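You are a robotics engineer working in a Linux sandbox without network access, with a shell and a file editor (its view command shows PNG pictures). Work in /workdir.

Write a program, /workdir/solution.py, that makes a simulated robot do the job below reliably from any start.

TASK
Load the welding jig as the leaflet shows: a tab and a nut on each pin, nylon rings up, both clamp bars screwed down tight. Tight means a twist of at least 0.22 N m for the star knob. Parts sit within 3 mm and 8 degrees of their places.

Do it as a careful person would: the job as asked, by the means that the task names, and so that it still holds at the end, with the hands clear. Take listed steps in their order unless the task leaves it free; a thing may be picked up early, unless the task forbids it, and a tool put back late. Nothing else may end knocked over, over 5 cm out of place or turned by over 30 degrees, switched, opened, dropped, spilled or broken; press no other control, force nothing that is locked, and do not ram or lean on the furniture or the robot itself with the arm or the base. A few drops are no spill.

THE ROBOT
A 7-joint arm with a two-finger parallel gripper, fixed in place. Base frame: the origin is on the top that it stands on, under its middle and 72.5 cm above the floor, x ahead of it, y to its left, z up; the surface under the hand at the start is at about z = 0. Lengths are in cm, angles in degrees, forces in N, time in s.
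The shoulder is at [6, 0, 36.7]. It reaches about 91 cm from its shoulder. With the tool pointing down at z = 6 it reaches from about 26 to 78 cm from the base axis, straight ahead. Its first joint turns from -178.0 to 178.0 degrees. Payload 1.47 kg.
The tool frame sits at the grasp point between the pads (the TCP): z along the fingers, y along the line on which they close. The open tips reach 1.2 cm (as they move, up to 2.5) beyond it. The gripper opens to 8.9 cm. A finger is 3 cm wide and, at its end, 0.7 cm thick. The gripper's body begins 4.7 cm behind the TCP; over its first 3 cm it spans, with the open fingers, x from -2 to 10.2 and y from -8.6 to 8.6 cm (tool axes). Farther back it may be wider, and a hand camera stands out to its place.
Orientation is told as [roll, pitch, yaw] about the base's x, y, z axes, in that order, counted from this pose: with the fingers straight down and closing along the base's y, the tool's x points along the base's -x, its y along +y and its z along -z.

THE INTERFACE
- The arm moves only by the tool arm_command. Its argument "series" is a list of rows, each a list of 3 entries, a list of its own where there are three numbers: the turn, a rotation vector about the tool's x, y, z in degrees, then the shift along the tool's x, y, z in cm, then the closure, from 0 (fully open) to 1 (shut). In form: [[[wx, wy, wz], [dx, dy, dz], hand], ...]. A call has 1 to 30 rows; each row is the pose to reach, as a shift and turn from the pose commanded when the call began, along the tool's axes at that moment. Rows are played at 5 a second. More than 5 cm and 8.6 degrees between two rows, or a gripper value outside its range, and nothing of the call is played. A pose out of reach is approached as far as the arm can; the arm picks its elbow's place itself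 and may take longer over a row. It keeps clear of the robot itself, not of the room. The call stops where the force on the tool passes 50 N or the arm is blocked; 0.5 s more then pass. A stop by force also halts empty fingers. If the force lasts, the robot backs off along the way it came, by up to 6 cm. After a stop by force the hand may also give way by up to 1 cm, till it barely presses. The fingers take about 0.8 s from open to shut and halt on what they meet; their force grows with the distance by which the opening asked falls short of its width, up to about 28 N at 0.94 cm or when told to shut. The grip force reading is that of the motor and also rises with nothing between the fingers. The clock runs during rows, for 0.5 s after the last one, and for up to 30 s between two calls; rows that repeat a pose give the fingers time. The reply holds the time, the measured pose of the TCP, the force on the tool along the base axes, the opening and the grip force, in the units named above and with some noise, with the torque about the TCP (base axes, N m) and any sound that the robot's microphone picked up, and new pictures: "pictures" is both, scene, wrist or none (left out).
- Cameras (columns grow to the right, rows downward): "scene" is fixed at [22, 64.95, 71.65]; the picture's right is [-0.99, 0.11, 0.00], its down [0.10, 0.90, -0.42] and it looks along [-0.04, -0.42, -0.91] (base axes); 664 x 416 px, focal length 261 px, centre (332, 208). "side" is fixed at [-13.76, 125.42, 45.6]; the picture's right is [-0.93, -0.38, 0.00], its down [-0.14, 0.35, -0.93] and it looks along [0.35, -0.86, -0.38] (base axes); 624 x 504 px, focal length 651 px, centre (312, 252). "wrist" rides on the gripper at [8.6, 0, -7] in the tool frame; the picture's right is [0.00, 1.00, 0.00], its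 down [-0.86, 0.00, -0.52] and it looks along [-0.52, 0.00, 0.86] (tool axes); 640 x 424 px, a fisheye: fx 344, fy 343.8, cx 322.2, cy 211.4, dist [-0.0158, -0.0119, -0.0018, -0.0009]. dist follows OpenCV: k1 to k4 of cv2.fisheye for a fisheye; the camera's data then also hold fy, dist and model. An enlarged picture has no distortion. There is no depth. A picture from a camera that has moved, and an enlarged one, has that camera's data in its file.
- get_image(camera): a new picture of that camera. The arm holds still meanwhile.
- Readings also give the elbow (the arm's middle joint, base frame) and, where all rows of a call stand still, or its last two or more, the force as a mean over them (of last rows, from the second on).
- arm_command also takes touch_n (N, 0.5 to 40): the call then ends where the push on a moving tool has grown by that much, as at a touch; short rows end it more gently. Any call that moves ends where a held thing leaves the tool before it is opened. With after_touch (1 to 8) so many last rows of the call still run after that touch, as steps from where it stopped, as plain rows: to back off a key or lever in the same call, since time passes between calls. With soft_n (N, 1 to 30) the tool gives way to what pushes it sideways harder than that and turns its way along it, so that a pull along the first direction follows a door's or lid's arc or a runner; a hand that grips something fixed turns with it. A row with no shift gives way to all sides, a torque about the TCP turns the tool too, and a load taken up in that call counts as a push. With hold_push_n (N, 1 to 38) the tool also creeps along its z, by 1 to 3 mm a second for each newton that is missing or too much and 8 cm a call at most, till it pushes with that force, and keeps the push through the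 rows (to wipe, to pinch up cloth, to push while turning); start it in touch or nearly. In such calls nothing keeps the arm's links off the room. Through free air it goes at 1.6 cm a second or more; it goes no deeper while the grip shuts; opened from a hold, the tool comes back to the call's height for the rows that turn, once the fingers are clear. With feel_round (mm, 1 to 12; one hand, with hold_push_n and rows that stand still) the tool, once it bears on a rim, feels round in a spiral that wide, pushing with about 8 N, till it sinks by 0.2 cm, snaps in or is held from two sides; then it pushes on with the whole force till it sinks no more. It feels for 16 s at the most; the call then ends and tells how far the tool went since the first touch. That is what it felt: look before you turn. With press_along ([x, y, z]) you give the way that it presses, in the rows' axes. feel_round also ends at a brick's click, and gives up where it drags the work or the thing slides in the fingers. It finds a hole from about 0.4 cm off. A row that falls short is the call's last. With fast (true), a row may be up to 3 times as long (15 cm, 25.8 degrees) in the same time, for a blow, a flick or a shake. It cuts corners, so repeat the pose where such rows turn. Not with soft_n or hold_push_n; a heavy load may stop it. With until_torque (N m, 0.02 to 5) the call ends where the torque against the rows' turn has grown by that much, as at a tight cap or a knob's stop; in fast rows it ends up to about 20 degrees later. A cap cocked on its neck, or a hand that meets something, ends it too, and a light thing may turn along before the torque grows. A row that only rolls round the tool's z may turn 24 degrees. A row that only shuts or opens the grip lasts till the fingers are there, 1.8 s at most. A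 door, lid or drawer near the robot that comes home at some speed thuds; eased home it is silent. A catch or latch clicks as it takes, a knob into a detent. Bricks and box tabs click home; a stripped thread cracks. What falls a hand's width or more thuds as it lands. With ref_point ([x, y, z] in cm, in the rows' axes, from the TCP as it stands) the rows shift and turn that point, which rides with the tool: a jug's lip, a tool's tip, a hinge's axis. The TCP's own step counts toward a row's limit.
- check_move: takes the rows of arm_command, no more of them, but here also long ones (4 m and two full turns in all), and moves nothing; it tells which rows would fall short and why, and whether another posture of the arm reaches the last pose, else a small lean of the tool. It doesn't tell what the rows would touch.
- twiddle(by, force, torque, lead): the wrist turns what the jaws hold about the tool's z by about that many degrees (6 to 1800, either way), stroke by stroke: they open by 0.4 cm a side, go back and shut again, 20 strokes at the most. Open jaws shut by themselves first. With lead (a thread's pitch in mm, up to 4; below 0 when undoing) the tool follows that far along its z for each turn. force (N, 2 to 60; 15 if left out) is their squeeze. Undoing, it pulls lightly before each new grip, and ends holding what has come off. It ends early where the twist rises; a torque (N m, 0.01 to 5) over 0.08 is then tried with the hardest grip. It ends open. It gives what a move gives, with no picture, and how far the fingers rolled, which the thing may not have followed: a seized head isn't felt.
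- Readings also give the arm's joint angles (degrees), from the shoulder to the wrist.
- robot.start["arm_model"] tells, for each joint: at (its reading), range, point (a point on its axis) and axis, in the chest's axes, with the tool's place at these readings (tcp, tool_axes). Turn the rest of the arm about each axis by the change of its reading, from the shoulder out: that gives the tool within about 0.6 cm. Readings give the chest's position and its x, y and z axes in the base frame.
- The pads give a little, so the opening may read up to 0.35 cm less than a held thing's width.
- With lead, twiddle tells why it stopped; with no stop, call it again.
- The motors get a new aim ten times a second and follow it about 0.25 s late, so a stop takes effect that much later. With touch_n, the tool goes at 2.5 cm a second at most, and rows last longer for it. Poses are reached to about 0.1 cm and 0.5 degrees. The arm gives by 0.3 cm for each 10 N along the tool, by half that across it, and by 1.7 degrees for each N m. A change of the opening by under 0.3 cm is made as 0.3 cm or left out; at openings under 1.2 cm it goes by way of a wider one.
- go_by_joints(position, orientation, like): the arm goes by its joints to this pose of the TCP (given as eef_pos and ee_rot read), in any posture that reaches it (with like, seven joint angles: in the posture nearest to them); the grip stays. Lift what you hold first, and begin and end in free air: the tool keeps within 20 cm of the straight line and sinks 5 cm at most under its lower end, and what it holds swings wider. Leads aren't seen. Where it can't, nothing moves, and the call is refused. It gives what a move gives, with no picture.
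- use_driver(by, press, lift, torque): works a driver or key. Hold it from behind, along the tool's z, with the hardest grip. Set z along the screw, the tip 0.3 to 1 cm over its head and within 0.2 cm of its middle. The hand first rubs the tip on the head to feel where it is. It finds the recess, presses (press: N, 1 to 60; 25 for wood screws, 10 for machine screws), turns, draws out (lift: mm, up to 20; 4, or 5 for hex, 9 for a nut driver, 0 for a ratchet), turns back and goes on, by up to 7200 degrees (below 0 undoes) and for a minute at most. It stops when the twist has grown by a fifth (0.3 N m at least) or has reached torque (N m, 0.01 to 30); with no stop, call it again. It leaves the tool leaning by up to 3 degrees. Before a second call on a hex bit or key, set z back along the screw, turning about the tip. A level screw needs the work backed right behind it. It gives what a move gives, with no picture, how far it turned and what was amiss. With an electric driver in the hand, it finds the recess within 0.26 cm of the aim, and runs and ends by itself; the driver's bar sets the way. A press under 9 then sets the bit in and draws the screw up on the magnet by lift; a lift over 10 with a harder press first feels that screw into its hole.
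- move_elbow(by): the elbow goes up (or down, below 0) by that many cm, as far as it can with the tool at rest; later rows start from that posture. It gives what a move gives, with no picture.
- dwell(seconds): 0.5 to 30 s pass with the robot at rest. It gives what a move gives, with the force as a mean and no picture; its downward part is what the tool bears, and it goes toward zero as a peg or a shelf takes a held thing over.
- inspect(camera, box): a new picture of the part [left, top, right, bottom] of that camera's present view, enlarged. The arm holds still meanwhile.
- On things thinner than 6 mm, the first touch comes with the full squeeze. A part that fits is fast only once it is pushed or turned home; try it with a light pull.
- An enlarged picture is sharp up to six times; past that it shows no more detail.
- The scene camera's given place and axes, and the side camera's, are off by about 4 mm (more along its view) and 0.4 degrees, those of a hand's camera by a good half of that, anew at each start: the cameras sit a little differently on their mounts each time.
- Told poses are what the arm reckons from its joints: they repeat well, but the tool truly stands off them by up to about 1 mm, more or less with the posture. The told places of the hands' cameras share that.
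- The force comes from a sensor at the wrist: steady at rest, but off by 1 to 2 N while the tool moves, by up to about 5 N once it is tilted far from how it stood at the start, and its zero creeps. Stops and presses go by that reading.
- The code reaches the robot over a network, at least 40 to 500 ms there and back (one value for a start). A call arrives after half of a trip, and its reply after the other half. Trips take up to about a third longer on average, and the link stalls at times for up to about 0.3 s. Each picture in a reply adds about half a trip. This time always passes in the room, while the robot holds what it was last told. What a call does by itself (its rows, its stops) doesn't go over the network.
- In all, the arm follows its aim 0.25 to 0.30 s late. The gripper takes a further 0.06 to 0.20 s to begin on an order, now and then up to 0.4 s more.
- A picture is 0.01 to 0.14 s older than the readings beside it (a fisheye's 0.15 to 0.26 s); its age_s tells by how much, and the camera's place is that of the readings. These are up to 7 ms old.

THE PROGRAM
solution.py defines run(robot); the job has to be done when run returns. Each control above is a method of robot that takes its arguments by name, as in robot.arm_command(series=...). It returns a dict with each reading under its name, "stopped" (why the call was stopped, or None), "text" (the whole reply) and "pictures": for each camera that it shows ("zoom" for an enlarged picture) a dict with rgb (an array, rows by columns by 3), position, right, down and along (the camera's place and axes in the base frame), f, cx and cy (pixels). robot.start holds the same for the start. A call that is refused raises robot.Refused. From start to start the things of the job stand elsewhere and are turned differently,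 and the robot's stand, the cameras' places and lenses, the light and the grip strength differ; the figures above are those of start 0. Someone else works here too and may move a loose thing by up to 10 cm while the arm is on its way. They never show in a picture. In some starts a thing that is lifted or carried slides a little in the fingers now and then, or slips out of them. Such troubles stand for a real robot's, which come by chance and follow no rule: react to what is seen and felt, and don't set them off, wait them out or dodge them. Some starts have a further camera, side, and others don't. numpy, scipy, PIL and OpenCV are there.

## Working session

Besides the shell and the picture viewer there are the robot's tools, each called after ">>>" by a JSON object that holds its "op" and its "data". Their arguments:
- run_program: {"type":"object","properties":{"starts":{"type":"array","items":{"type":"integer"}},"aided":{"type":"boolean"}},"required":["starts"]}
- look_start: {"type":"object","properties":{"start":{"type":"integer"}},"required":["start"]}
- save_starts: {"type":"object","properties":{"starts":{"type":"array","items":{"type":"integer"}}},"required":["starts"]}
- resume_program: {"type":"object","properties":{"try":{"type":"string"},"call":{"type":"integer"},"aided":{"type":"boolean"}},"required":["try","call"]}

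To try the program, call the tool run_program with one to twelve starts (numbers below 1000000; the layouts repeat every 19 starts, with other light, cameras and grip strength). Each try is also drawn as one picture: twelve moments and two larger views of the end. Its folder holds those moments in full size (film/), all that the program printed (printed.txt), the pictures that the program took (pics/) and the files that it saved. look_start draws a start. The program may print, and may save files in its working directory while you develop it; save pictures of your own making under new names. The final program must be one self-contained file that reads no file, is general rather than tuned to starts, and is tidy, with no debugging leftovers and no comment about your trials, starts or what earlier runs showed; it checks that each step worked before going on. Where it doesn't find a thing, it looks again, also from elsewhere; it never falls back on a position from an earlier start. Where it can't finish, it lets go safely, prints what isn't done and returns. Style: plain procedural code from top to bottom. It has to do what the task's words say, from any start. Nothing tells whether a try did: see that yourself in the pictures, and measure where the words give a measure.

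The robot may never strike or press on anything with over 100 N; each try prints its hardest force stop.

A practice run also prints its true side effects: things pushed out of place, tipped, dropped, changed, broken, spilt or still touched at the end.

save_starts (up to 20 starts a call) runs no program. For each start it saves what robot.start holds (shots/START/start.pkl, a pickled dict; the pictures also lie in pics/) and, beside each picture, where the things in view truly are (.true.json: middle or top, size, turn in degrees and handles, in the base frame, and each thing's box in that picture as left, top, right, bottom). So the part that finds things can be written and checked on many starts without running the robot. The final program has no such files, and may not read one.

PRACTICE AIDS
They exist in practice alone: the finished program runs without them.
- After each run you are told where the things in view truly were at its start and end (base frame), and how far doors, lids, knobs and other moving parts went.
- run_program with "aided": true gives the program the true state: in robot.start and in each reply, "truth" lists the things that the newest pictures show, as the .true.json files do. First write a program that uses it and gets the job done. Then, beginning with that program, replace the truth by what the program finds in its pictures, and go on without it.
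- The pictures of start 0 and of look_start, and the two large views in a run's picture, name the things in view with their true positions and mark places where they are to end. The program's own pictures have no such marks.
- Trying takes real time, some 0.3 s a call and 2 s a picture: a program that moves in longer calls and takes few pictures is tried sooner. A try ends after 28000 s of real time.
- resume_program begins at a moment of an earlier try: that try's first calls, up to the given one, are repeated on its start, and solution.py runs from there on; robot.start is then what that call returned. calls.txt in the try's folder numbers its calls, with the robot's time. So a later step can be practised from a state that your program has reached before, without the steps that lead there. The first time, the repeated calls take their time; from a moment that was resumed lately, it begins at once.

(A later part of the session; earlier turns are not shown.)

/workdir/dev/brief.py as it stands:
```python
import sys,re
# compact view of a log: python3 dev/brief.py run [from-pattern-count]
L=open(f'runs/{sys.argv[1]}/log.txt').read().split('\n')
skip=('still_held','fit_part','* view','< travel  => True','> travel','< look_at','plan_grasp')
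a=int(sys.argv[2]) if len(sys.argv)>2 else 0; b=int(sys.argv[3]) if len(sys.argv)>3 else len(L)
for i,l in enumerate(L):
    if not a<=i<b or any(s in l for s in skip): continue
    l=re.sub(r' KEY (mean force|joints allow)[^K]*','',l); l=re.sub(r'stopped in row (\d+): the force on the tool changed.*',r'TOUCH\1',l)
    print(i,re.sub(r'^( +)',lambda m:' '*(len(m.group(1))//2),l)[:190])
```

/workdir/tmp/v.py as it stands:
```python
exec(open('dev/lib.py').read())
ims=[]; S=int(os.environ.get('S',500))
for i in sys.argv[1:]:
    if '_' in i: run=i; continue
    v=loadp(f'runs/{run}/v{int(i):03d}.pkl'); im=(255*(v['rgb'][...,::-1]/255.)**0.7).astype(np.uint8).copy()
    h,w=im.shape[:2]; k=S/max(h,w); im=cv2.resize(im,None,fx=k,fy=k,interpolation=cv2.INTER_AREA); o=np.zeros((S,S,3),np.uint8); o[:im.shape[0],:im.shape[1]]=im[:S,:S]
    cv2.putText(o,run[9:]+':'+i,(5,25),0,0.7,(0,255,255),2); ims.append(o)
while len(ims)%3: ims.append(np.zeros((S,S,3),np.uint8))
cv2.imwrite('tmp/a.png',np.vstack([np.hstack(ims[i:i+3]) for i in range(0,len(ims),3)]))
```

>>> {"op": "run_program", "data": {"starts": [6,9,10,12,13,14,15,16,17], "aided": true}}

```text
start 6: the program ran to its end; ended at 838 s after 335 calls; force stops 0; side effects: none; picture: runs/016_start6/film.png
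truly, at the start (base frame, cm): strap tab middle [68.9, 30.2, 2.3], turned -31.0 degrees; nylon insert nut middle [47.9, 1.2, 0.6], turned -23.0 degrees; strap tab middle [76.6, 25.2, 2.3], turned -36.0 degrees; nylon insert nut middle [35.4, 15.0, 0.6], turned -170.0 degrees; strap tab middle [64.5, 23.6, 2.3], turned -34.0 degrees; nylon insert nut middle [51.5, -2.7, 0.6], turned 66.0 degrees; strap tab middle [72.2, 18.5, 2.3], turned -30.0 degrees; nylon insert nut middle [23.8, -10.0, 0.6], turned 115.0 degrees; clamp bar middle [18.6, -21.4, 0.7], turned 43.0 degrees; clamp bar middle [33.8, -18.6, 0.7], turned -152.0 degrees; star knob middle [27.0, -28.1, 1.4], turned -43.0 degrees; star knob middle [39.0, -7.1, 1.4], turned 37.0 degrees; leaflet middle [61.2, -14.0, 13.3], turned -141.0 degrees
truly, at the end (base frame, cm): strap tab middle [38.2, 3.6, 3.1], turned -45.0 degrees; nylon insert nut middle [50.2, 15.6, 4.0], turned -15.0 degrees; strap tab middle [32.6, -2.1, 3.1], turned -45.0 degrees; nylon insert nut middle [44.6, 9.9, 4.0], turned 164.0 degrees; strap tab middle [50.2, 15.6, 3.1], turned -45.0 degrees; nylon insert nut middle [38.2, 3.5, 4.0], turned 45.0 degrees; strap tab middle [44.5, 9.9, 3.1], turned -45.0 degrees; nylon insert nut middle [32.6, -2.1, 4.0], turned 165.0 degrees; clamp bar middle [36.9, -0.7, 4.1], turned 45.0 degrees; clamp bar middle [48.8, 11.3, 4.1], turned -135.0 degrees; star knob middle [36.8, -0.7, 6.1], turned -33.0 degrees; star knob middle [48.8, 11.3, 6.1], turned 32.0 degrees; leaflet middle [61.2, -14.0, 13.3], turned -141.0 degrees
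The jig is loaded and both knobs are tight.
clock 837.6 views 73

start 9: the program ran to its end; ended at 1028 s after 349 calls; force stops 0; side effects: none; picture: runs/016_start9/film.png
truly, at the start (base frame, cm): strap tab middle [25.3, 68.5, 2.3], turned 0.0 degrees; nylon insert nut middle [32.3, 14.5, 0.6], turned -2.0 degrees; strap tab middle [34.5, 68.2, 2.3], turned -5.0 degrees; nylon insert nut middle [39.5, 22.3, 0.6], turned 46.0 degrees; strap tab middle [24.9, 60.5, 2.3], turned -3.0 degrees; nylon insert nut middle [11.4, 37.4, 0.6], turned -36.0 degrees; strap tab middle [34.1, 60.2, 2.3], turned 1.0 degrees; nylon insert nut middle [34.3, 27.2, 0.6], turned -41.0 degrees; clamp bar middle [21.8, 0.1, 0.7], turned -110.0 degrees; clamp bar middle [34.1, 4.6, 0.7], turned 103.0 degrees; star knob middle [45.1, 0.3, 1.4], turned -37.0 degrees; star knob middle [39.2, 35.1, 1.4], turned 132.0 degrees; leaflet middle [55.3, 33.4, 13.3], turned -84.0 degrees; parts board middle [29.7, 64.4, 1.0], turned -92.0 degrees
truly, at the end (base frame, cm): strap tab middle [24.5, 29.5, 3.1], turned 0.0 degrees; nylon insert nut middle [24.5, 21.5, 4.0], turned -30.0 degrees; strap tab middle [24.5, 21.5, 3.1], turned 0.0 degrees; nylon insert nut middle [24.5, 29.4, 4.0], turned 90.0 degrees; strap tab middle [24.5, 46.5, 3.1], turned 0.0 degrees; nylon insert nut middle [24.6, 46.5, 4.0], turned -30.0 degrees; strap tab middle [24.5, 38.5, 3.1], turned 0.0 degrees; nylon insert nut middle [24.6, 38.5, 4.0], turned -30.0 degrees; clamp bar middle [26.6, 25.4, 4.1], turned 90.0 degrees; clamp bar middle [26.6, 42.5, 4.1], turned -90.0 degrees; star knob middle [26.6, 25.5, 6.1], turned -20.0 degrees; star knob middle [26.6, 42.5, 6.1],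 turned 119.0 degrees; leaflet middle [55.3, 33.4, 13.3], turned -84.0 degrees; parts board middle [29.7, 64.4, 1.0], turned -92.0 degrees
The jig is loaded and both knobs are tight.
clock 1028.0 views 72

start 10: the program ran to its end; ended at 1050 s after 405 calls; force stops 0; side effects: none; picture: runs/016_start10/film.png
truly, at the start (base frame, cm): strap tab middle [21.9, 54.2, 2.3], turned -26.0 degrees; nylon insert nut middle [35.4, 11.0, 0.6], turned 120.0 degrees; strap tab middle [30.0, 49.8, 2.3], turned -31.0 degrees; nylon insert nut middle [15.4, -19.0, 0.6], turned 137.0 degrees; strap tab middle [18.1, 47.1, 2.3], turned -29.0 degrees; nylon insert nut middle [39.3, 10.3, 0.6], turned 178.0 degrees; strap tab middle [26.2, 42.8, 2.3], turned -25.0 degrees; nylon insert nut middle [33.8, 17.2, 0.6], turned -163.0 degrees; clamp bar middle [28.2, -32.5, 0.7], turned 82.0 degrees; clamp bar middle [38.5, -3.0, 0.7], turned -91.0 degrees; star knob middle [32.2, -17.2, 1.4], turned 178.0 degrees; star knob middle [40.9, -14.5, 1.4], turned -148.0 degrees; leaflet middle [55.0, 15.2, 13.3], turned -83.0 degrees
truly, at the end (base frame, cm): strap tab middle [24.6, 1.5, 3.1], turned 180.0 degrees; nylon insert nut middle [24.5, 18.5, 4.0], turned 150.0 degrees; strap tab middle [24.5, 9.5, 3.1], turned 0.0 degrees; nylon insert nut middle [24.5, 1.5, 4.0], turned -151.0 degrees; strap tab middle [24.5, 18.5, 3.1], turned -180.0 degrees; nylon insert nut middle [24.5, 9.5, 4.0], turned -150.0 degrees; strap tab middle [24.5, 26.5, 3.1], turned 0.0 degrees; nylon insert nut middle [24.5, 26.5, 4.0], turned -149.0 degrees; clamp bar middle [26.5, 5.5, 4.1], turned -90.0 degrees; clamp bar middle [26.6, 22.5, 4.1], turned -90.0 degrees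; star knob middle [26.6, 5.5, 6.1], turned -156.0 degrees; star knob middle [26.6, 22.5, 6.1], turned -117.0 degrees; leaflet middle [55.0, 15.2, 13.3], turned -83.0 degrees
The jig is loaded and both knobs are tight.
clock 1049.7 views 82

start 12: the program ran to its end; ended at 2191 s after 713 calls; force stops 0; side effects: none; picture: runs/016_start12/film.png
truly, at the start (base frame, cm): strap tab middle [65.0, 46.2, 2.3], turned -27.0 degrees; nylon insert nut middle [35.2, 20.4, 0.6], turned -33.0 degrees; strap tab middle [73.1, 41.8, 2.3], turned -32.0 degrees; nylon insert nut middle [36.7, -15.4, 0.6], turned 14.0 degrees; strap tab middle [61.2, 39.2, 2.3], turned -30.0 degrees; nylon insert nut middle [40.6, -17.5, 0.6], turned -82.0 degrees; strap tab middle [69.2, 34.8, 2.3], turned -26.0 degrees; nylon insert nut middle [32.4, 6.8, 0.6], turned 123.0 degrees; clamp bar middle [18.8, -5.8, 0.7], turned -82.0 degrees; clamp bar middle [26.9, 1.1, 0.7], turned 136.0 degrees; star knob middle [58.8, 11.8, 1.4], turned 36.0 degrees; star knob middle [35.7, 0.0, 1.4], turned 175.0 degrees; leaflet middle [70.3, 1.7, 13.3], turned -141.0 degrees; carton of torch cups middle [42.8, -32.9, 4.5], turned -139.0 degrees
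truly, at the end (base frame, cm): strap tab middle [51.6, 24.0, 3.1], turned -45.0 degrees; nylon insert nut middle [57.3, 29.7, 4.0], turned -16.0 degrees; strap tab middle [45.3, 17.7, 3.1], turned -45.0 degrees; nylon insert nut middle [45.2, 17.7, 4.0], turned 45.0 degrees; strap tab middle [57.3, 29.7, 3.1], turned -45.0 degrees; nylon insert nut middle [39.6, 12.0, 4.0], turned -15.0 degrees; strap tab middle [39.6, 12.1, 3.1], turned -45.0 degrees; nylon insert nut middle [51.6, 24.0, 4.0], turned 164.0 degrees; clamp bar middle [13.9, -14.0, 0.7], turned -85.0 degrees; clamp bar middle [55.9, 25.4, 4.1], turned -135.0 degrees; star knob middle [58.8, 11.8, 1.4], turned 36.0 degrees; star knob middle [35.7, 0.0, 1.4], turned 175.0 degrees; parts board middle [67.1, 40.5, 1.0], turned -119.0 degrees
Not done: the bar at 8.5 cm along the jig isn't in place.
clock 2191.2 views 181

start 13: the program ran to its end; ended at 846 s after 308 calls; force stops 0; side effects: none; picture: runs/016_start13/film.png
truly, at the start (base frame, cm): strap tab middle [59.7, 47.5, 2.3], turned -22.0 degrees; nylon insert nut middle [38.3, -5.4, 0.6], turned -43.0 degrees; strap tab middle [68.2, 43.8, 2.3], turned -27.0 degrees; nylon insert nut middle [38.6, 23.4, 0.6], turned -47.0 degrees; strap tab middle [56.5, 40.1, 2.3], turned -25.0 degrees; nylon insert nut middle [44.6, -5.0, 0.6], turned 153.0 degrees; strap tab middle [65.0, 36.4, 2.3], turned -21.0 degrees; nylon insert nut middle [17.7, -21.5, 0.6], turned 41.0 degrees; clamp bar middle [21.2, -1.3, 0.7], turned -159.0 degrees; clamp bar middle [56.3, 6.2, 0.7], turned -133.0 degrees; star knob middle [31.8, -5.3, 1.4], turned 129.0 degrees; star knob middle [34.6, -23.7, 1.4], turned 146.0 degrees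; leaflet middle [67.3, -5.4, 13.3], turned -137.0 degrees; carton of torch cups middle [42.8, -39.9, 4.5], turned -139.0 degrees
truly, at the end (base frame, cm): strap tab middle [45.3, 10.6, 3.1], turned -45.0 degrees; nylon insert nut middle [45.3, 10.6, 4.0], turned -15.0 degrees; strap tab middle [39.5, 5.0, 3.1], turned -45.0 degrees; nylon insert nut middle [57.3, 22.6, 4.0], turned -74.0 degrees; strap tab middle [51.7, 17.0, 3.1], turned -45.0 degrees; nylon insert nut middle [51.6, 17.0, 4.0], turned 166.0 degrees; strap tab middle [57.3, 22.6, 3.1], turned -45.0 degrees; nylon insert nut middle [39.7, 5.0, 4.0], turned 104.0 degrees; clamp bar middle [43.9, 6.4, 4.1], turned -135.0 degrees; clamp bar middle [55.9, 18.4, 4.1], turned -135.0 degrees; star knob middle [55.9, 18.4, 6.1], turned 140.0 degrees; star knob middle [43.9, 6.3, 6.1], turned 178.0 degrees; leaflet middle [67.3, -5.4, 13.3], turned -137.0 degrees; parts board middle [62.3, 41.9, 1.0], turned -114.0 degrees
The jig is loaded and both knobs are tight.
clock 846.1 views 73

start 14: the program ran to its end; ended at 870 s after 393 calls; force stops 0; side effects: none; picture: runs/016_start14/film.png
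truly, at the start (base frame, cm): strap tab middle [5.4, 23.8, 2.3], turned 89.0 degrees; nylon insert nut middle [71.6, 19.0, 0.6], turned -4.0 degrees; strap tab middle [5.9, 33.0, 2.3], turned 84.0 degrees; nylon insert nut middle [29.6, 13.9, 0.6], turned 108.0 degrees; strap tab middle [13.4, 23.4, 2.3], turned 86.0 degrees; nylon insert nut middle [41.5, 35.7, 0.6], turned -39.0 degrees; strap tab middle [13.9, 32.6, 2.3], turned 90.0 degrees; nylon insert nut middle [80.3, 28.1, 0.6], turned -38.0 degrees; clamp bar middle [60.7, 30.9, 0.7], turned 4.0 degrees; clamp bar middle [74.5, 11.9, 0.7], turned -148.0 degrees; star knob middle [47.8, 35.9, 1.4], turned -19.0 degrees; star knob middle [54.2, 36.2, 1.4], turned 49.0 degrees
truly, at the end (base frame, cm): strap tab middle [40.5, 24.5, 3.1], turned 90.0 degrees; nylon insert nut middle [40.5, 24.5, 4.0], turned 0.0 degrees; strap tab middle [48.5, 24.5, 3.1], turned 90.0 degrees; nylon insert nut middle [23.5, 24.5, 4.0], turned 121.0 degrees; strap tab middle [23.5, 24.5, 3.1], turned 90.0 degrees; nylon insert nut middle [31.5, 24.5, 4.0], turned 0.0 degrees; strap tab middle [31.5, 24.5, 3.1], turned 90.0 degrees; nylon insert nut middle [48.5, 24.5, 4.0], turned 0.0 degrees; clamp bar middle [27.6, 26.5, 4.1], turned 0.0 degrees; clamp bar middle [44.6, 26.6, 4.1], turned -180.0 degrees; star knob middle [27.5, 26.6, 6.1], turned -48.0 degrees; star knob middle [44.5, 26.6, 6.1], turned 13.0 degrees; leaflet middle [36.4, 54.8, 13.3], turned -9.0 degrees; parts board middle [9.6, 28.2, 1.0], turned -3.0 degrees
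The jig is loaded and both knobs are tight.
clock 870.2 views 72

start 15: the program ran to its end; ended at 2191 s after 944 calls; force stops 0; side effects: none; picture: runs/016_start15/film.png
truly, at the start (base frame, cm): strap tab middle [13.5, 78.0, 2.3], turned -33.0 degrees; nylon insert nut middle [29.0, 13.9, 0.6], turned -160.0 degrees; strap tab middle [21.0, 72.6, 2.3], turned -38.0 degrees; nylon insert nut middle [35.9, 16.1, 0.6], turned 112.0 degrees; strap tab middle [8.8, 71.4, 2.3], turned -36.0 degrees; nylon insert nut middle [39.7, 44.7, 0.6], turned 142.0 degrees; strap tab middle [16.3, 66.1, 2.3], turned -32.0 degrees; nylon insert nut middle [33.7, 23.0, 0.6], turned 52.0 degrees; clamp bar middle [4.9, 35.6, 0.7], turned -149.0 degrees; clamp bar middle [38.8, 0.9, 0.7], turned -4.0 degrees; star knob middle [31.8, 7.3, 1.4], turned -143.0 degrees; star knob middle [19.6, 4.6, 1.4], turned 51.0 degrees; leaflet middle [53.2, 38.8, 13.3], turned -89.0 degrees
truly, at the end (base frame, cm): strap tab middle [24.5, 26.5, 3.1], turned 0.0 degrees; nylon insert nut middle [24.6, 26.5, 4.0], turned -150.0 degrees; strap tab middle [24.5, 43.4, 3.1], turned 0.0 degrees; nylon insert nut middle [24.6, 34.5, 4.0], turned 150.0 degrees; strap tab middle [24.6, 34.5, 3.1], turned 180.0 degrees; nylon insert nut middle [24.5, 51.5, 4.0], turned 151.0 degrees; strap tab middle [24.5, 51.5, 3.1], turned 0.0 degrees; nylon insert nut middle [24.5, 43.5, 4.0], turned 90.0 degrees; clamp bar middle [26.6, 47.4, 4.1], turned -90.0 degrees; clamp bar middle [26.5, 30.6, 4.1], turned 90.0 degrees; star knob middle [26.6, 47.5, 6.1], turned -120.0 degrees; star knob middle [9.5, 41.7, 1.8], turned 76.0 degrees; parts board middle [14.9, 72.0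, 1.0], turned -125.0 degrees
Not done: the knob at 8.5 cm along the jig isn't in place.
clock 2190.6 views 238

start 16: the program ran to its end; ended at 1058 s after 388 calls; force stops 0; side effects: none; picture: runs/016_start16/film.png
truly, at the start (base frame, cm): strap tab middle [72.5, 47.4, 2.3], turned -70.0 degrees; nylon insert nut middle [48.8, 31.9, 0.6], turned -147.0 degrees; strap tab middle [75.3, 38.6, 2.3], turned -75.0 degrees; nylon insert nut middle [55.7, 3.2, 0.6], turned 180.0 degrees; strap tab middle [64.9, 45.0, 2.3], turned -73.0 degrees; nylon insert nut middle [29.8, 9.5, 0.6], turned -159.0 degrees; strap tab middle [67.7, 36.2, 2.3], turned -69.0 degrees; nylon insert nut middle [43.8, -2.9, 0.6], turned 72.0 degrees; clamp bar middle [36.4, 28.9, 0.7], turned 10.0 degrees; clamp bar middle [39.5, -20.9, 0.7], turned 34.0 degrees; star knob middle [23.9, 0.6, 1.4], turned 173.0 degrees; star knob middle [45.2, -12.0, 1.4], turned -26.0 degrees; leaflet middle [74.5, -1.1, 13.3], turned -145.0 degrees
truly, at the end (base frame, cm): strap tab middle [43.1, 8.5, 3.1], turned -45.0 degrees; nylon insert nut middle [60.8, 26.1, 4.0], turned -135.0 degrees; strap tab middle [48.8, 14.1, 3.1], turned -45.0 degrees; nylon insert nut middle [55.2, 20.5, 4.0], turned -135.0 degrees; strap tab middle [55.2, 20.6, 3.1], turned -45.0 degrees; nylon insert nut middle [43.2, 8.5, 4.0], turned 165.0 degrees; strap tab middle [60.9, 26.2, 3.1], turned -44.0 degrees; nylon insert nut middle [48.8, 14.2, 4.0], turned 106.0 degrees; clamp bar middle [59.4, 21.8, 4.1], turned 45.0 degrees; clamp bar middle [47.5, 9.9, 4.1], turned 45.0 degrees; star knob middle [47.4, 9.9, 6.1], turned 174.0 degrees; star knob middle [59.4, 21.9, 6.1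], turned -4.0 degrees; leaflet middle [74.5, -1.1, 13.3], turned -145.0 degrees; parts board middle [70.1, 41.8, 1.0], turned -162.0 degrees
The jig is loaded and both knobs are tight.
clock 1057.8 views 91

start 17: the program ran to its end; ended at 840 s after 351 calls; force stops 0; side effects: none; picture: runs/016_start17/film.png
truly, at the start (base frame, cm): strap tab middle [75.8, -12.1, 2.3], turned -81.0 degrees; nylon insert nut middle [13.2, -27.6, 0.6], turned -171.0 degrees; strap tab middle [76.9, -21.2, 2.3], turned -86.0 degrees; nylon insert nut middle [7.6, -19.4, 0.6], turned -15.0 degrees; strap tab middle [67.8, -13.0, 2.3], turned -84.0 degrees; nylon insert nut middle [6.1, -36.5, 0.6], turned 89.0 degrees; strap tab middle [69.0, -22.2, 2.3], turned -80.0 degrees; nylon insert nut middle [52.2, -29.3, 0.6], turned 84.0 degrees; clamp bar middle [29.7, -29.7, 0.7], turned -178.0 degrees; clamp bar middle [16.4, -37.2, 0.7], turned 134.0 degrees; star knob middle [38.7, -7.5, 1.4], turned -114.0 degrees; star knob middle [17.3, -19.7, 1.4], turned 34.0 degrees; leaflet middle [44.4, -45.2, 13.3], turned 178.0 degrees; carton of torch cups middle [2.0, -53.5, 4.5], turned 176.0 degrees
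truly, at the end (base frame, cm): strap tab middle [39.5, -19.5, 3.1], turned -90.0 degrees; nylon insert nut middle [48.5, -19.5, 4.0], turned -121.0 degrees; strap tab middle [31.5, -19.5, 3.1], turned -90.0 degrees; nylon insert nut middle [39.5, -19.6, 4.0], turned 59.0 degrees; strap tab middle [48.5, -19.5, 3.1], turned -90.0 degrees; nylon insert nut middle [31.5, -19.6, 4.0], turned 120.0 degrees; strap tab middle [56.5, -19.6, 3.1], turned -90.0 degrees; nylon insert nut middle [56.5, -19.5, 4.0], turned 119.0 degrees; clamp bar middle [52.6, -21.6, 4.1], turned 180.0 degrees; clamp bar middle [35.5, -21.6, 4.1], turned 180.0 degrees; star knob middle [52.5, -21.6, 6.1], turned -148.0 degrees; star knob middle [35.5, -21.6, 6.1], turned 32.0 degrees; leaflet middle [44.4, -45.2, 13.3], turned 178.0 degrees; parts board middle [72.4, -17.1, 1.0], turned -173.0 degrees
The jig is loaded and both knobs are tight.
clock 840.2 views 75
```

```bash
cd /workdir; python3 dev/brief.py 016_start12 | grep -v "^[0-9]* *\. t\|look_at\|check_seated\|jig_corr\|grip change\|home_in\|lower_on" | awk '/fill bar/{f=1} f' | cut -c1-170 | head -90
```

```text
581 > fill bar [55.93 25.53 4.10 | az -135.0 lean 0.0]
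582  > pick <bar [26.95 1.16 0.70 | az 135.8 lean 0.0]> [55.93 25.53 4.10 | az -135.0 lean 0.0]
583   ! check 1 would fall short: row 1 (row 1: the arm would meet the robot's body; short by 1.5 cm and 8.0 degrees; another posture of the arm reaches the last pose)
586    ! check 19 would fall short: row 7 (row 7: the arm would meet the robot's body; short by 1.2 cm and 7.0 degrees; another posture of the arm reaches the last pose)
587    ! check 19 would fall short: row 8 (row 8: the arm would meet the robot's body; short by 1.4 cm and 8.0 degrees; another posture of the arm reaches the last pose)
588    ! check 19 would fall short: row 7 (row 7: the arm would meet the robot's body; short by 1.3 cm and 7.0 degrees; another posture of the arm reaches the last pose)
589    ! check 19 would fall short: row 6 (row 6: the arm would meet the robot's body; short by 1.1 cm and 6.0 degrees; another posture of the arm reaches the last pose)
590    ! check 19 would fall short: row 6 (row 6: the arm would meet the robot's body; short by 1.1 cm and 6.0 degrees; another posture of the arm reaches the last pose)
591    ! check 19 would fall short: row 6 (row 6: the arm would meet the robot's body; short by 1.2 cm and 7.0 degrees; another posture of the arm reaches the last pose)
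592    ! check 20 would fall short: row 5 (row 5: the arm would meet the robot's body; short by 1.1 cm and 6.0 degrees; another posture of the arm reaches the last pose)
593    ! check 20 would fall short: row 15 (row 15: the arm would meet the robot's body; short by 1.7 cm and 0.0 degrees; another posture of the arm reaches the last pose
594    ! check 20 would fall short: row 5 (row 5: the arm would meet the robot's body; short by 1.2 cm and 7.0 degrees; another posture of the arm reaches the last pose)
596   < travel  => False 
597  < pick  => False 
598  > pick <bar [18.83 -5.68 0.70 | az 97.7 lean 0.0]> [55.93 25.53 4.10 | az -135.0 lean 0.0]
605   - look_again <bar [18.83 -5.68 0.70 | az 97.7 lean 0.0]> => False 
606   > lose <bar [18.83 -5.68 0.70 | az 97.7 lean 0.0]> [18.83 -5.68  0.7 ]
608    > seek_part bar [18.83 -5.68  0.  ]
609     > search_spot bar [18.83 -5.68  0.  ] 4
616        > straighten_arm 
621        < straighten_arm  => True 
626     < search_spot  => () 
627     > search_spot bar [18.83 -5.68  0.  ] 11
630        > straighten_arm 
634        < straighten_arm  => True 
651      - locate bar (view68, view69, view70) [18.83 -5.68  2.  ] 11 => ((0.80, [13.88 -13.96 0.64 | az 95.4 lean 0.4]), (0.80, [13.88 -13.96 0.64 | az 95.4 lean 0.4]), 
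652     < search_spot  => ((0.80, [13.88 -13.96 0.64 | az 95.4 lean 0.4]), (0.80, [13.88 -13.96 0.64 | az 95.4 lean 0.4]), (0.42, [13.90 -13.97 0.88 | az 94.8 lean 71.2])
653     > search_spot bar [ 13.88 -13.96   0.64] 2
664     < search_spot  => () 
665     > search_spot bar [12.82 -8.95  0.56] 2
672     < search_spot  => () 
673     > search_spot bar [30.15  5.63  0.  ] 11
676        ! check 27 would fall short: row 11 (row 11: the arm would meet the robot's body; short by 0.9 cm and 7.0 degrees; another posture of the arm reaches the last 
695      - locate bar (view72, view73, view74) [30.15  5.63  2.  ] 11 => ((0.14, [26.68 0.34 2.24 | az 146.4 lean 87.6]), (0.12, [26.30 -0.16 1.27 | az 153.4 lean 86.7]))
696     < search_spot  => ((0.14, [26.68 0.34 2.24 | az 146.4 lean 87.6]), (0.12, [26.30 -0.16 1.27 | az 153.4 lean 86.7])) (26.5s)
697     > search_spot bar [ 30.14 -17.     0.  ] 11
717      - locate bar (view75, view76, view77) [ 30.14 -17.     2.  ] 11 => () (25.3s)
718     < search_spot  => () (25.8s)
719     > search_spot bar [18.83 16.95  0.  ] 11
740      - locate bar (view78, view79, view80) [18.83 16.95  2.  ] 11 => () (26.1s)
741     < search_spot  => () (26.6s)
742     > search_spot bar [41.46 -5.69  0.  ] 11
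762      - locate bar (view81, view82, view83) [41.46 -5.69  2.  ] 11 => () (24.8s)
763     < search_spot  => () (25.3s)
764     > search_spot bar [39.99 12.49  0.  ] 6
784      - locate bar (view84, view85, view86) [39.99 12.49  2.  ] 6 => () (18.1s)
785     < search_spot  => () (18.7s)
786     > search_spot bar [41.46 16.94  0.  ] 11
806      - locate bar (view87, view88, view89) [41.46 16.94  2.  ] 11 => () (27.3s)
807     < search_spot  => () (28.0s)
808     > search_spot bar [30.15 28.26  0.  ] 11
828      - locate bar (view90, view91, view92) [30.15 28.26  2.  ] 11 => () (28.1s)
829     < search_spot  => () (28.7s)
830     > search_spot bar [52.77  5.63  0.  ] 11
850      - locate bar (view93, view94, view95) [52.77  5.63  2.  ] 11 => ((0.20, [55.27 -2.07 7.28 | az 43.3 lean 104.0])) (27.3s)
851     < search_spot  => ((0.20, [55.27 -2.07 7.28 | az 43.3 lean 104.0])) (28.0s)
852     > search_spot bar [48.47 20.97  0.  ] 6
872      - locate bar (view96, view97, view98) [48.47 20.97  2.  ] 6 => () (14.4s)
873     < search_spot  => () (14.9s)
874     > search_spot bar [52.78 28.25  0.  ] 11
894      - locate bar (view99, view100, view101) [52.78 28.25  2.  ] 11 => () (21.5s)
895     < search_spot  => () (22.0s)
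896     > search_spot bar [41.47 39.57  0.  ] 11
916      - locate bar (view102, view103, view104) [41.47 39.57  2.  ] 11 => () (20.8s)
917     < search_spot  => () (21.3s)
918     > search_spot bar [64.09 16.94  0.  ] 11
938      - locate bar (view105, view106, view107) [64.09 16.94  2.  ] 11 => () (21.4s)
939     < search_spot  => () (21.9s)
940     > search_spot bar [56.96 29.46  0.  ] 6
960      - locate bar (view108, view109, view110) [56.96 29.46  2.  ] 6 => () (14.7s)
961     < search_spot  => () (15.3s)
962     > search_spot bar [64.09 39.57  0.  ] 11
965        ! check 18 would fall short: row 12, 13, 14, 15, 16, 17, 18 (row 12: joint 1 at its end (1 is at the shoulder); short by 0.5 cm and 4.0 degrees; another postur
966        ! check 18 would fall short: row 12, 13, 14, 15, 16, 17, 18 (row 12: joint 1 at its end (1 is at the shoulder); short by 0.5 cm and 4.0 degrees; another postur
967        ! check 18 would fall short: row 12, 13, 14, 15, 16, 17, 18 (row 12: joint 1 at its end (1 is at the shoulder); short by 0.6 cm and 4.0 degrees; another postur
968        ! check 18 would fall short: row 12, 13, 14, 15, 16, 17, 18 (row 12: joint 1 at its end (1 is at the shoulder); short by 0.5 cm and 4.0 degrees; another postur
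969        ! check 18 would fall short: row 12, 13, 14, 15, 16, 17, 18 (row 12: joint 1 at its end (1 is at the shoulder); short by 0.5 cm and 4.0 degrees; another postur
970        ! check 18 would fall short: row 12, 13, 14, 15, 16, 17, 18 (row 12: joint 1 at its end (1 is at the shoulder); short by 0.6 cm and 5.0 degrees; another postur
971        ! check 19 would fall short: row 13, 14, 15, 16, 17, 18, 19 (row 13: joint 1 at its end (1 is at the shoulder); short by 0.7 cm and 6.0 degrees; another postur
972        ! check 19 would fall short: row 13, 14, 15, 16, 17, 18, 19 (row 13: joint 1 at its end (1 is at the shoulder); short by 0.6 cm and 5.0 degrees; another postur
973        ! check 19 would fall short: row 13, 14, 15, 16, 17, 18, 19 (row 13: joint 1 at its end (1 is at the shoulder); short by 0.7 cm and 6.0 degrees; another postur
974        ! check 22 would fall short: row 14, 15, 16, 17, 18, 19, 20, 21, 22 (row 14: joint 1 at its end (1 is at the shoulder); short by 0.8 cm and 7.0 degrees; anothe
975        ! check 22 would fall short: row 14, 15, 16, 17, 18, 19, 20, 21, 22 (row 14: joint 1 at its end (1 is at the shoulder); short by 0.7 cm and 6.0 degrees; anothe
976        ! check 22 would fall short: row 14, 15, 16, 17, 18, 19, 20, 21, 22 (row 14: joint 1 at its end (1 is at the shoulder); short by 0.8 cm and 7.0 degrees; anothe
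977        ! check 28 would fall short: row 14, 15, 16, 17, 18, 19, 20, 21, 22, 23, 24, 25, 26, 27, 28 (row 14: joint 1 at its end (1 is at the shoulder); short by 0.6 cm
978        ! check 28 would fall short: row 14, 15, 16, 17, 18, 19, 20, 21, 22, 23, 24, 25, 26, 27, 28 (row 14: joint 1 at its end (1 is at the shoulder); short by 0.5 cm
979        ! check 28 would fall short: row 14, 15, 16, 17, 18, 19, 20, 21, 22, 23, 24, 25, 26, 27, 28 (row 14: joint 1 at its end (1 is at the shoulder); short by 0.6 cm
980        > straighten_arm 
986        < straighten_arm  => True 
1004      - locate bar (view111, view112, view113) [64.09 39.57  2.  ] 11 => () (22.7s)
```

```bash
cd /workdir && python3 dev/brief.py 016_start15 | grep -v "^[0-9]* *\. t\|look_at\|check_seated\|jig_corr\|grip change\|home_in\|lower_on" | awk '/fill knob/{f++} f>=2' | cut -c1-170 | head -70
```

```text
697 > fill knob [26.60 30.55 6.85 | az -89.9 lean 0.0]
698  > pick <knob [19.58 4.80 1.35 | az 51.1 lean 0.0]> [26.60 30.55 6.85 | az -89.9 lean 0.0]
705   - look_again <knob [19.58 4.80 1.35 | az 51.1 lean 0.0]> => True 
713  < pick  => True (2.6s)
714  > put_on_seat [26.60 30.55 6.85 | az -89.9 lean 0.0]
717   < travel  => False 
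719   > lose <knob [19.65 4.64 1.35 | az 50.8 lean 0.0]> [24.22 18.51  7.04]
721    > seek_part knob [24.22 18.51  0.  ]
722     > search_spot knob [24.22 18.51  0.  ] 4
742      - locate knob (view78, view79, view80) [24.22 18.51  2.  ] 4 => () (6.3s)
743     < search_spot  => () (6.9s)
744     > search_spot knob [24.22 18.51  0.  ] 11
764      - locate knob (view81, view82, view83) [24.22 18.51  2.  ] 11 => ((0.78, [31.33 10.27 1.27 | az 34.0 lean 1.2]), (0.78, [31.33 10.27 1.27 | az 33.9 lean 1.2]), (
765     < search_spot  => ((0.78, [31.33 10.27 1.27 | az 34.0 lean 1.2]), (0.78, [31.33 10.27 1.27 | az 33.9 lean 1.2]), (0.78, [31.33 10.27 1.27 | az 33.9 lean 1.2])) (2
766     > search_spot knob [31.33 10.27  1.27] 2
786      - locate knob (view84, view85, view86) [31.33 10.27  2.  ] 2 => ((0.79, [31.31 10.30 1.34 | az 33.6 lean 0.7]), (0.79, [31.31 10.30 1.34 | az 33.6 lean 0.7]), (0
787     < search_spot  => ((0.79, [31.31 10.30 1.34 | az 33.6 lean 0.7]), (0.79, [31.31 10.30 1.34 | az 33.6 lean 0.7]), (0.79, [31.31 10.30 1.34 | az 33.6 lean 0.7]), (0
788    < seek_part  => True (12.6s)
789   < lose  => None (12.6s)
791  < put_on_seat  => False (12.6s)
792  > pick <knob [31.31 10.30 1.32 | az 33.6 lean 0.0]> [26.60 30.55 6.85 | az -89.9 lean 0.0]
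799   - look_again <knob [31.31 10.30 1.32 | az 33.6 lean 0.0]> => True 
807  < pick  => True (46.1s)
808  > set_down [26.60 30.55 6.85 | az -89.9 lean 0.0]
809   - plan_set_down [26.60 30.55 6.85 | az -89.9 lean 0.0] => [6.55 41.78 2.55 | az -4.9 lean 60.0] 
820   > lose <knob [9.43 41.50 1.35 | az 111.3 lean 0.0]> [ 9.43 41.5   1.35]
822    > seek_part knob [ 9.43 41.5   0.  ]
823     > search_spot knob [ 9.43 41.5   0.  ] 4
844      - locate knob (view88, view89, view90) [ 9.43 41.5   2.  ] 4 => ((0.40, [11.02 41.61 1.66 | az -96.1 lean 85.0]), (0.31, [9.65 41.69 2.15 | az 85.6 lean 47.0]), 
845     < search_spot  => ((0.40, [11.02 41.61 1.66 | az -96.1 lean 85.0]), (0.31, [9.65 41.69 2.15 | az 85.6 lean 47.0]), (0.31, [9.65 41.69 2.15 | az 85.6 lean 47.0]), 
846     > search_spot knob [11.02 41.61  1.66] 2
866      - locate knob (view91, view92, view93) [11.02 41.61  2.  ] 2 => ((0.33, [9.62 41.70 2.22 | az 84.3 lean 45.5]), (0.28, [9.46 41.94 2.43 | az 23.3 lean 27.8]), (0
867     < search_spot  => ((0.33, [9.62 41.70 2.22 | az 84.3 lean 45.5]), (0.28, [9.46 41.94 2.43 | az 23.3 lean 27.8]), (0.27, [9.36 41.55 1.10 | az 75.5 lean 19.9]), (0
868     > search_spot knob [ 8.97 40.73  1.48] 2
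888      - locate knob (view94, view95, view96) [ 8.97 40.73  2.  ] 2 => ((0.28, [9.85 42.12 1.74 | az 20.2 lean 42.6]), (0.28, [9.93 42.06 1.28 | az -27.5 lean 34.5]), (
889     < search_spot  => ((0.28, [9.85 42.12 1.74 | az 20.2 lean 42.6]), (0.28, [9.93 42.06 1.28 | az -27.5 lean 34.5]), (0.27, [9.79 41.72 1.08 | az 83.8 lean 4.5]), (0
890     > search_spot knob [ 9.43 41.5   0.  ] 11
910      - locate knob (view97, view98, view99) [ 9.43 41.5   2.  ] 11 => ((0.30, [9.70 41.72 0.96 | az 25.9 lean 2.9]), (0.28, [9.70 41.84 2.23 | az -42.8 lean 40.2]), (
911     < search_spot  => ((0.30, [9.70 41.72 0.96 | az 25.9 lean 2.9]), (0.28, [9.70 41.84 2.23 | az -42.8 lean 40.2]), (0.27, [9.50 41.91 2.22 | az 22.7 lean 30.4]), (0
912     > search_spot knob [24.54 39.05  0.  ] 6
932      - locate knob (view100, view101, view102) [24.54 39.05  2.  ] 6 => ((0.22, [24.24 41.63 4.15 | az -11.1 lean 70.8]), (0.14, [23.01 43.12 2.86 | az 8.4 lean 61.8]
933     < search_spot  => ((0.22, [24.24 41.63 4.15 | az -11.1 lean 70.8]), (0.14, [23.01 43.12 2.86 | az 8.4 lean 61.8])) (6.6s)
934     > search_spot knob [24.24 41.63  4.15] 2
954      - locate knob (view103, view104, view105) [24.24 41.63  2.  ] 2 => () (4.6s)
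955     < search_spot  => () (5.0s)
956     > search_spot knob [ 9.41 57.5   0.  ] 11
976      - locate knob (view106, view107, view108) [ 9.41 57.5   2.  ] 11 => () (8.2s)
977     < search_spot  => () (8.7s)
978     > search_spot knob [25.43 41.52  0.  ] 11
998      - locate knob (view109, view110, view111) [25.43 41.52  2.  ] 11 => ((0.12, [26.92 47.48 3.48 | az 49.0 lean 4.4])) (7.8s)
999     < search_spot  => ((0.12, [26.92 47.48 3.48 | az 49.0 lean 4.4])) (8.3s)
1000     > search_spot knob [ 9.45 25.5   0.  ] 11
1020      - locate knob (view112, view113, view114) [ 9.45 25.5   2.  ] 11 => ((0.13, [15.13 18.13 6.33 | az -92.0 lean 61.3])) (8.3s)
1021     < search_spot  => ((0.13, [15.13 18.13 6.33 | az -92.0 lean 61.3])) (8.7s)
1022     > search_spot knob [24.52 51.05  0.  ] 6
1042      - locate knob (view115, view116, view117) [24.52 51.05  2.  ] 6 => ((0.18, [23.91 51.74 3.18 | az 20.2 lean 5.2]), (0.16, [22.78 45.04 3.62 | az 178.2 lean 82.8
1043     < search_spot  => ((0.18, [23.91 51.74 3.18 | az 20.2 lean 5.2]), (0.16, [22.78 45.04 3.62 | az 178.2 lean 82.8]), (0.15, [24.06 51.80 3.82 | az 23.8 lean 5.5]),
1044     > search_spot knob [24.55 27.05  0.  ] 6
1064      - locate knob (view118, view119, view120) [24.55 27.05  2.  ] 6 => ((0.12, [23.41 33.14 3.89 | az 0.2 lean 89.4]), (0.12, [23.41 33.14 3.89 | az 0.2 lean 89.4])
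1065     < search_spot  => ((0.12, [23.41 33.14 3.89 | az 0.2 lean 89.4]), (0.12, [23.41 33.14 3.89 | az 0.2 lean 89.4]), (0.11, [23.53 33.10 3.77 | az 3.2 lean 87.3])) (
1066     > search_spot knob [25.45 25.52  0.  ] 11
1086      - locate knob (view121, view122, view123) [25.45 25.52  2.  ] 11 => ((0.21, [23.94 22.32 3.60 | az -177.0 lean 75.2]), (0.19, [23.47 23.56 2.79 | az -3.0 lean 6
1087     < search_spot  => ((0.21, [23.94 22.32 3.60 | az -177.0 lean 75.2]), (0.19, [23.47 23.56 2.79 | az -3.0 lean 66.0]), (0.18, [23.93 23.60 3.97 | az 169.8 lean 71.
1088     > search_spot knob [25.41 57.52  0.  ] 11
1108      - locate knob (view124, view125, view126) [25.41 57.52  2.  ] 11 => ((0.16, [19.70 64.25 1.32 | az 56.4 lean 86.5]), (0.15, [19.48 63.74 1.52 | az 52.9 lean 89.
1109     < search_spot  => ((0.16, [19.70 64.25 1.32 | az 56.4 lean 86.5]), (0.15, [19.48 63.74 1.52 | az 52.9 lean 89.2])) (9.1s)
1110     > search_spot knob [ 9.4 73.5  0. ] 11
1119        ! check 9 would fall short: row 8, 9 (row 8: the arm is stretched; short by 0.7 cm and 4.0 degrees; another posture of the arm reaches the last pose)
1120        ! check 9 would fall short: row 8, 9 (row 8: the arm is stretched; short by 0.7 cm and 4.0 degrees; another posture of the arm reaches the last pose)
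1121        ! check 9 would fall short: row 8, 9 (row 8: the arm is stretched; short by 0.7 cm and 4.0 degrees; another posture of the arm reaches the last pose)
```

```bash
cd /workdir && S=400 python3 tmp/v.py 016_start15 88 89 90 91 92 93 016_start12 68 69 70; sed -n 800,822p runs/016_start15/log.txt | cut -c1-200;  sed -n 610,673p runs/016_start12/log.txt | cut -c1-150 | grep -v "^ *> travel"
```

```text
    - look_again <knob [31.31 10.30 1.32 | az 33.6 lean 0.0]> => True 
    - plan_grasp <knob [31.22 10.28 1.32 | az 33.8 lean 0.0]> [26.60 30.55 6.85 | az -89.9 lean 0.0] => {tool: [31.83 10.43 4.19 | az 13.9 lean 40.0], cost: 395.68, width: 1.77, grip: [1.36 -0.00 2.61
    . t841 [31.86 10.46 8.16 | az 13.6 lean 40.1] w3.39 F [-0.1, 0.1, -0.7] M [-0.04, 0.03, 0.03] J [25, 26, -5, 131, 6, 62, 0]  g0
    . t843 [31.82 10.44 6.18 | az 13.6 lean 40.1] w3.39 F [0.3, 0.2, -0.3] M [-0.05, 0.05, 0.03] J [25, 29, -5, 130, 7, 60, 0]  g0
    . t844 [31.90 10.44 4.23 | az 14.1 lean 40.1] w3.39 F [0.2, -0.1, -0.4] M [-0.01, 0.04, -0.02] J [25, 33, -5, 129, 7, 57, 0]  g0
    . t846 [31.89 10.44 4.23 | az 14.1 lean 40.1] w1.68 F [0.2, -0.1, -0.4] M [-0.01, 0.04, 0.0] J [25, 33, -5, 129, 7, 57, 0]  g27
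    . t848 [31.82 10.41 8.23 | az 14.1 lean 40.0] w1.68 F [0.1, -0.3, -1.1] M [0.01, 0.06, -0.03] J [25, 26, -5, 131, 6, 62, 0]  g28
    - still_held  => True 
  < pick  => True (46.1s)
  > set_down [26.60 30.55 6.85 | az -89.9 lean 0.0]
    - plan_set_down [26.60 30.55 6.85 | az -89.9 lean 0.0] => [6.55 41.78 2.55 | az -4.9 lean 60.0] 
    > travel [6.55 41.78 6.55 | az -4.9 lean 60.0] ([6.55 41.78 2.55 | az -4.9 lean 60.0])
      . t856 [7.37 40.58 10.93 | az -4.1 lean 56.5] w1.68 F [-0.2, -0.2, -1.4] M [0.01, -0.18, 0.03] J [77, 40, 37, 120, -68, 87, 164]  g28
      . t858 [6.51 41.68 6.46 | az -4.5 lean 60.1] w1.68 F [-0.4, -0.5, -1.3] M [0.01, -0.18, 0.07] J [84, 51, 32, 112, -71, 90, 168]  g28
    < travel  => True 
    - still_held  => True 
    . t859 [6.49 41.74 4.02 | az -4.5 lean 60.1] w1.68 F [-0.5, -0.2, -1.3] M [-0.02, -0.18, 0.03] J [85, 55, 30, 109, -72, 89, 169]  g29
    . t862 [6.45 41.75 2.56 | az -5.0 lean 60.1] w1.68 F [-0.1, -0.7, -0.6] M [0.02, -0.17, 0.09] J [86, 57, 30, 108, -73, 89, 170] stopped in row 13: the force on the tool changed by as much as was a
    - still_held  => True 
    . t864 [6.45 41.75 2.56 | az -5.0 lean 60.1] w3.20 F [-0.1, -0.5, -1.2] M [0.01, -0.17, 0.08] J [86, 57, 30, 108, -73, 89, 170]  g0
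    . t865 [6.50 41.76 6.55 | az -5.0 lean 60.1] w3.20 F [-0.6, -0.4, -1.3] M [0.01, -0.22, 0.06] J [84, 51, 32, 111, -70, 90, 167]  g0
    > lose <knob [9.43 41.50 1.35 | az 111.3 lean 0.0]> [ 9.43 41.5   1.35]
      . t867 [6.43 41.75 9.55 | az -5.0 lean 60.1] w4.00 F [-0.3, -0.5, -1.3] M [0.02, -0.22, 0.08] J [83, 46, 33, 113, -68, 91, 165]  g0
        > search_spot bar [18.83 -5.68  0.  ] 4
          > look_at [18.83 -5.68  2.  ] 18.80 10 (0, 20, -20) slanted=True
          < look_at  => False 
          > look_at [18.83 -5.68  2.  ] 18.80 10 (110, 80, 50, 30) slanted=True
          < look_at  => False 
          > look_at [18.83 -5.68  2.  ] 18.80 10 (-110, -80, -50, -30) slanted=True
              > straighten_arm 
                . t556 [37.19 -17.47 36.03 | az -35.3 lean 8.9] w8.88 F [0.3, -0.1, -0.1] M [0.02, 0.06, 0.01] J [-95, -30, 54, 124, 22, 83, -16]  g0
                . t558 [42.72 -20.56 36.03 | az -29.3 lean 0.2] w8.88 F [0.4, 0.1, 0.1] M [-0.02, 0.07, 0.01] J [-98, -24, 60, 121, 22, 72, -18]  g0
                . t560 [42.45 -20.14 39.12 | az -28.9 lean 3.6] w8.88 F [0.3, -0.3, -0.1] M [0.04, 0.05, 0.01] J [-63, -17, 29, 122, 10, 69, -9]  g0
                . t562 [42.68 -20.47 35.92 | az -29.3 lean 0.0] w8.88 F [0.1, -0.1, 0.1] M [0.02, 0.02, 0.01] J [-28, -10, 0, 123, 0, 67, 0]  g0
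              < straighten_arm  => True 
              . t567 [22.21 -2.23 11.19 | az -134.0 lean 21.0] w8.88 F [0.6, -0.4, -0.2] M [0.03, 0.09, -0.03] J [-21, -19, 33, 177, -3, 36, 146]  g0
            < travel  => True 
          < look_at  => True 
          * view67 f731
        < search_spot  => () 
        > search_spot bar [18.83 -5.68  0.  ] 11
          > look_at [18.83 -5.68  2.  ] 27.20 10 (0, 20, -20) slanted=True
              > straighten_arm 
                . t575 [40.16 -4.76 36.00 | az -44.9 lean 6.2] w8.88 F [0.5, -0.1, 0.1] M [0.0, 0.08, 0.0] J [8, -30, -11, 140, -11, 65, 47]  g0
                . t577 [47.57 -5.71 35.97 | az -7.7 lean 0.1] w8.88 F [-0.3, -0.3, -0.1] M [0.03, -0.03, 0.01] J [16, -11, -22, 122, -4, 67, 3]  g0
                . t579 [47.58 -5.71 35.91 | az -7.7 lean 0.1] w8.88 F [0.0, -0.4, -0.2] M [0.06, 0.01, 0.01] J [-5, -10, -1, 123, 0, 67, 0]  g0
              < straighten_arm  => True 
              . t582 [23.24 -7.42 19.62 | az -23.9 lean 9.0] w8.88 F [0.2, 0.1, -0.2] M [-0.02, 0.04, 0.02] J [-18, -42, -6, 173, -4, 57, 4]  g0
            < travel  => True 
          < look_at  => True 
          * view68 f473
          > look_at [18.83 -5.68  2.  ] 27.20 10 (110, 80, 50, 30) slanted=True
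              . t587 [23.01 -3.49 19.60 | az 25.9 lean 8.8] w8.88 F [-0.1, -0.4, -0.2] M [0.04, -0.01, 0.0] J [-1, -49, -5, 177, -10, 60, -25]  g0
            < travel  => True 
          < look_at  => True 
          * view69 f473
          > look_at [18.83 -5.68  2.  ] 27.20 10 (-110, -80, -50, -30) slanted=True
              . t593 [20.29 -10.17 19.58 | az -74.2 lean 9.1] w8.88 F [0.1, -0.4, 0.0] M [0.06, 0.02, 0.01] J [-22, -51, -24, 176, -15, 61, 45]  g0
            < travel  => True 
          < look_at  => True 
          * view70 f470
          - locate bar (view68, view69, view70) [18.83 -5.68  2.  ] 11 => ((0.80, [13.88 -13.96 0.64 | az 95.4 lean 0.4]), (0.80, [13.88 -13.96 0.64 |
        < search_spot  => ((0.80, [13.88 -13.96 0.64 | az 95.4 lean 0.4]), (0.80, [13.88 -13.96 0.64 | az 95.4 lean 0.4]), (0.42, [13.90 -13.97 0.88 |
        > search_spot bar [ 13.88 -13.96   0.64] 2
          > look_at [ 13.88 -13.96   2.  ] 16.40 10 (0, 20, -20) slanted=True
          < look_at  => False 
          > look_at [ 13.88 -13.96   2.  ] 16.40 10 (110, 80, 50, 30) slanted=True
          < look_at  => False 
          > look_at [ 13.88 -13.96   2.  ] 16.40 10 (-110, -80, -50, -30) slanted=True
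              . t602 [18.81 -13.17 10.02 | az -170.6 lean 21.1] w8.88 F [0.0, -0.6, -0.1] M [0.07, 0.0, -0.02] J [24, -15, -66, 170, -47, 42, 174]  g0
            < travel  => True 
          < look_at  => True 
          * view71 f1025
        < search_spot  => () 
        > search_spot bar [12.82 -8.95  0.56] 2
          > look_at [12.82 -8.95  2.  ] 16.40 10 (0, 20, -20) slanted=True
          < look_at  => False 
          > look_at [12.82 -8.95  2.  ] 16.40 10 (110, 80, 50, 30) slanted=True
          < look_at  => False 
          > look_at [12.82 -8.95  2.  ] 16.40 10 (-110, -80, -50, -30) slanted=True
          < look_at  => False 
        < search_spot  => () 
```

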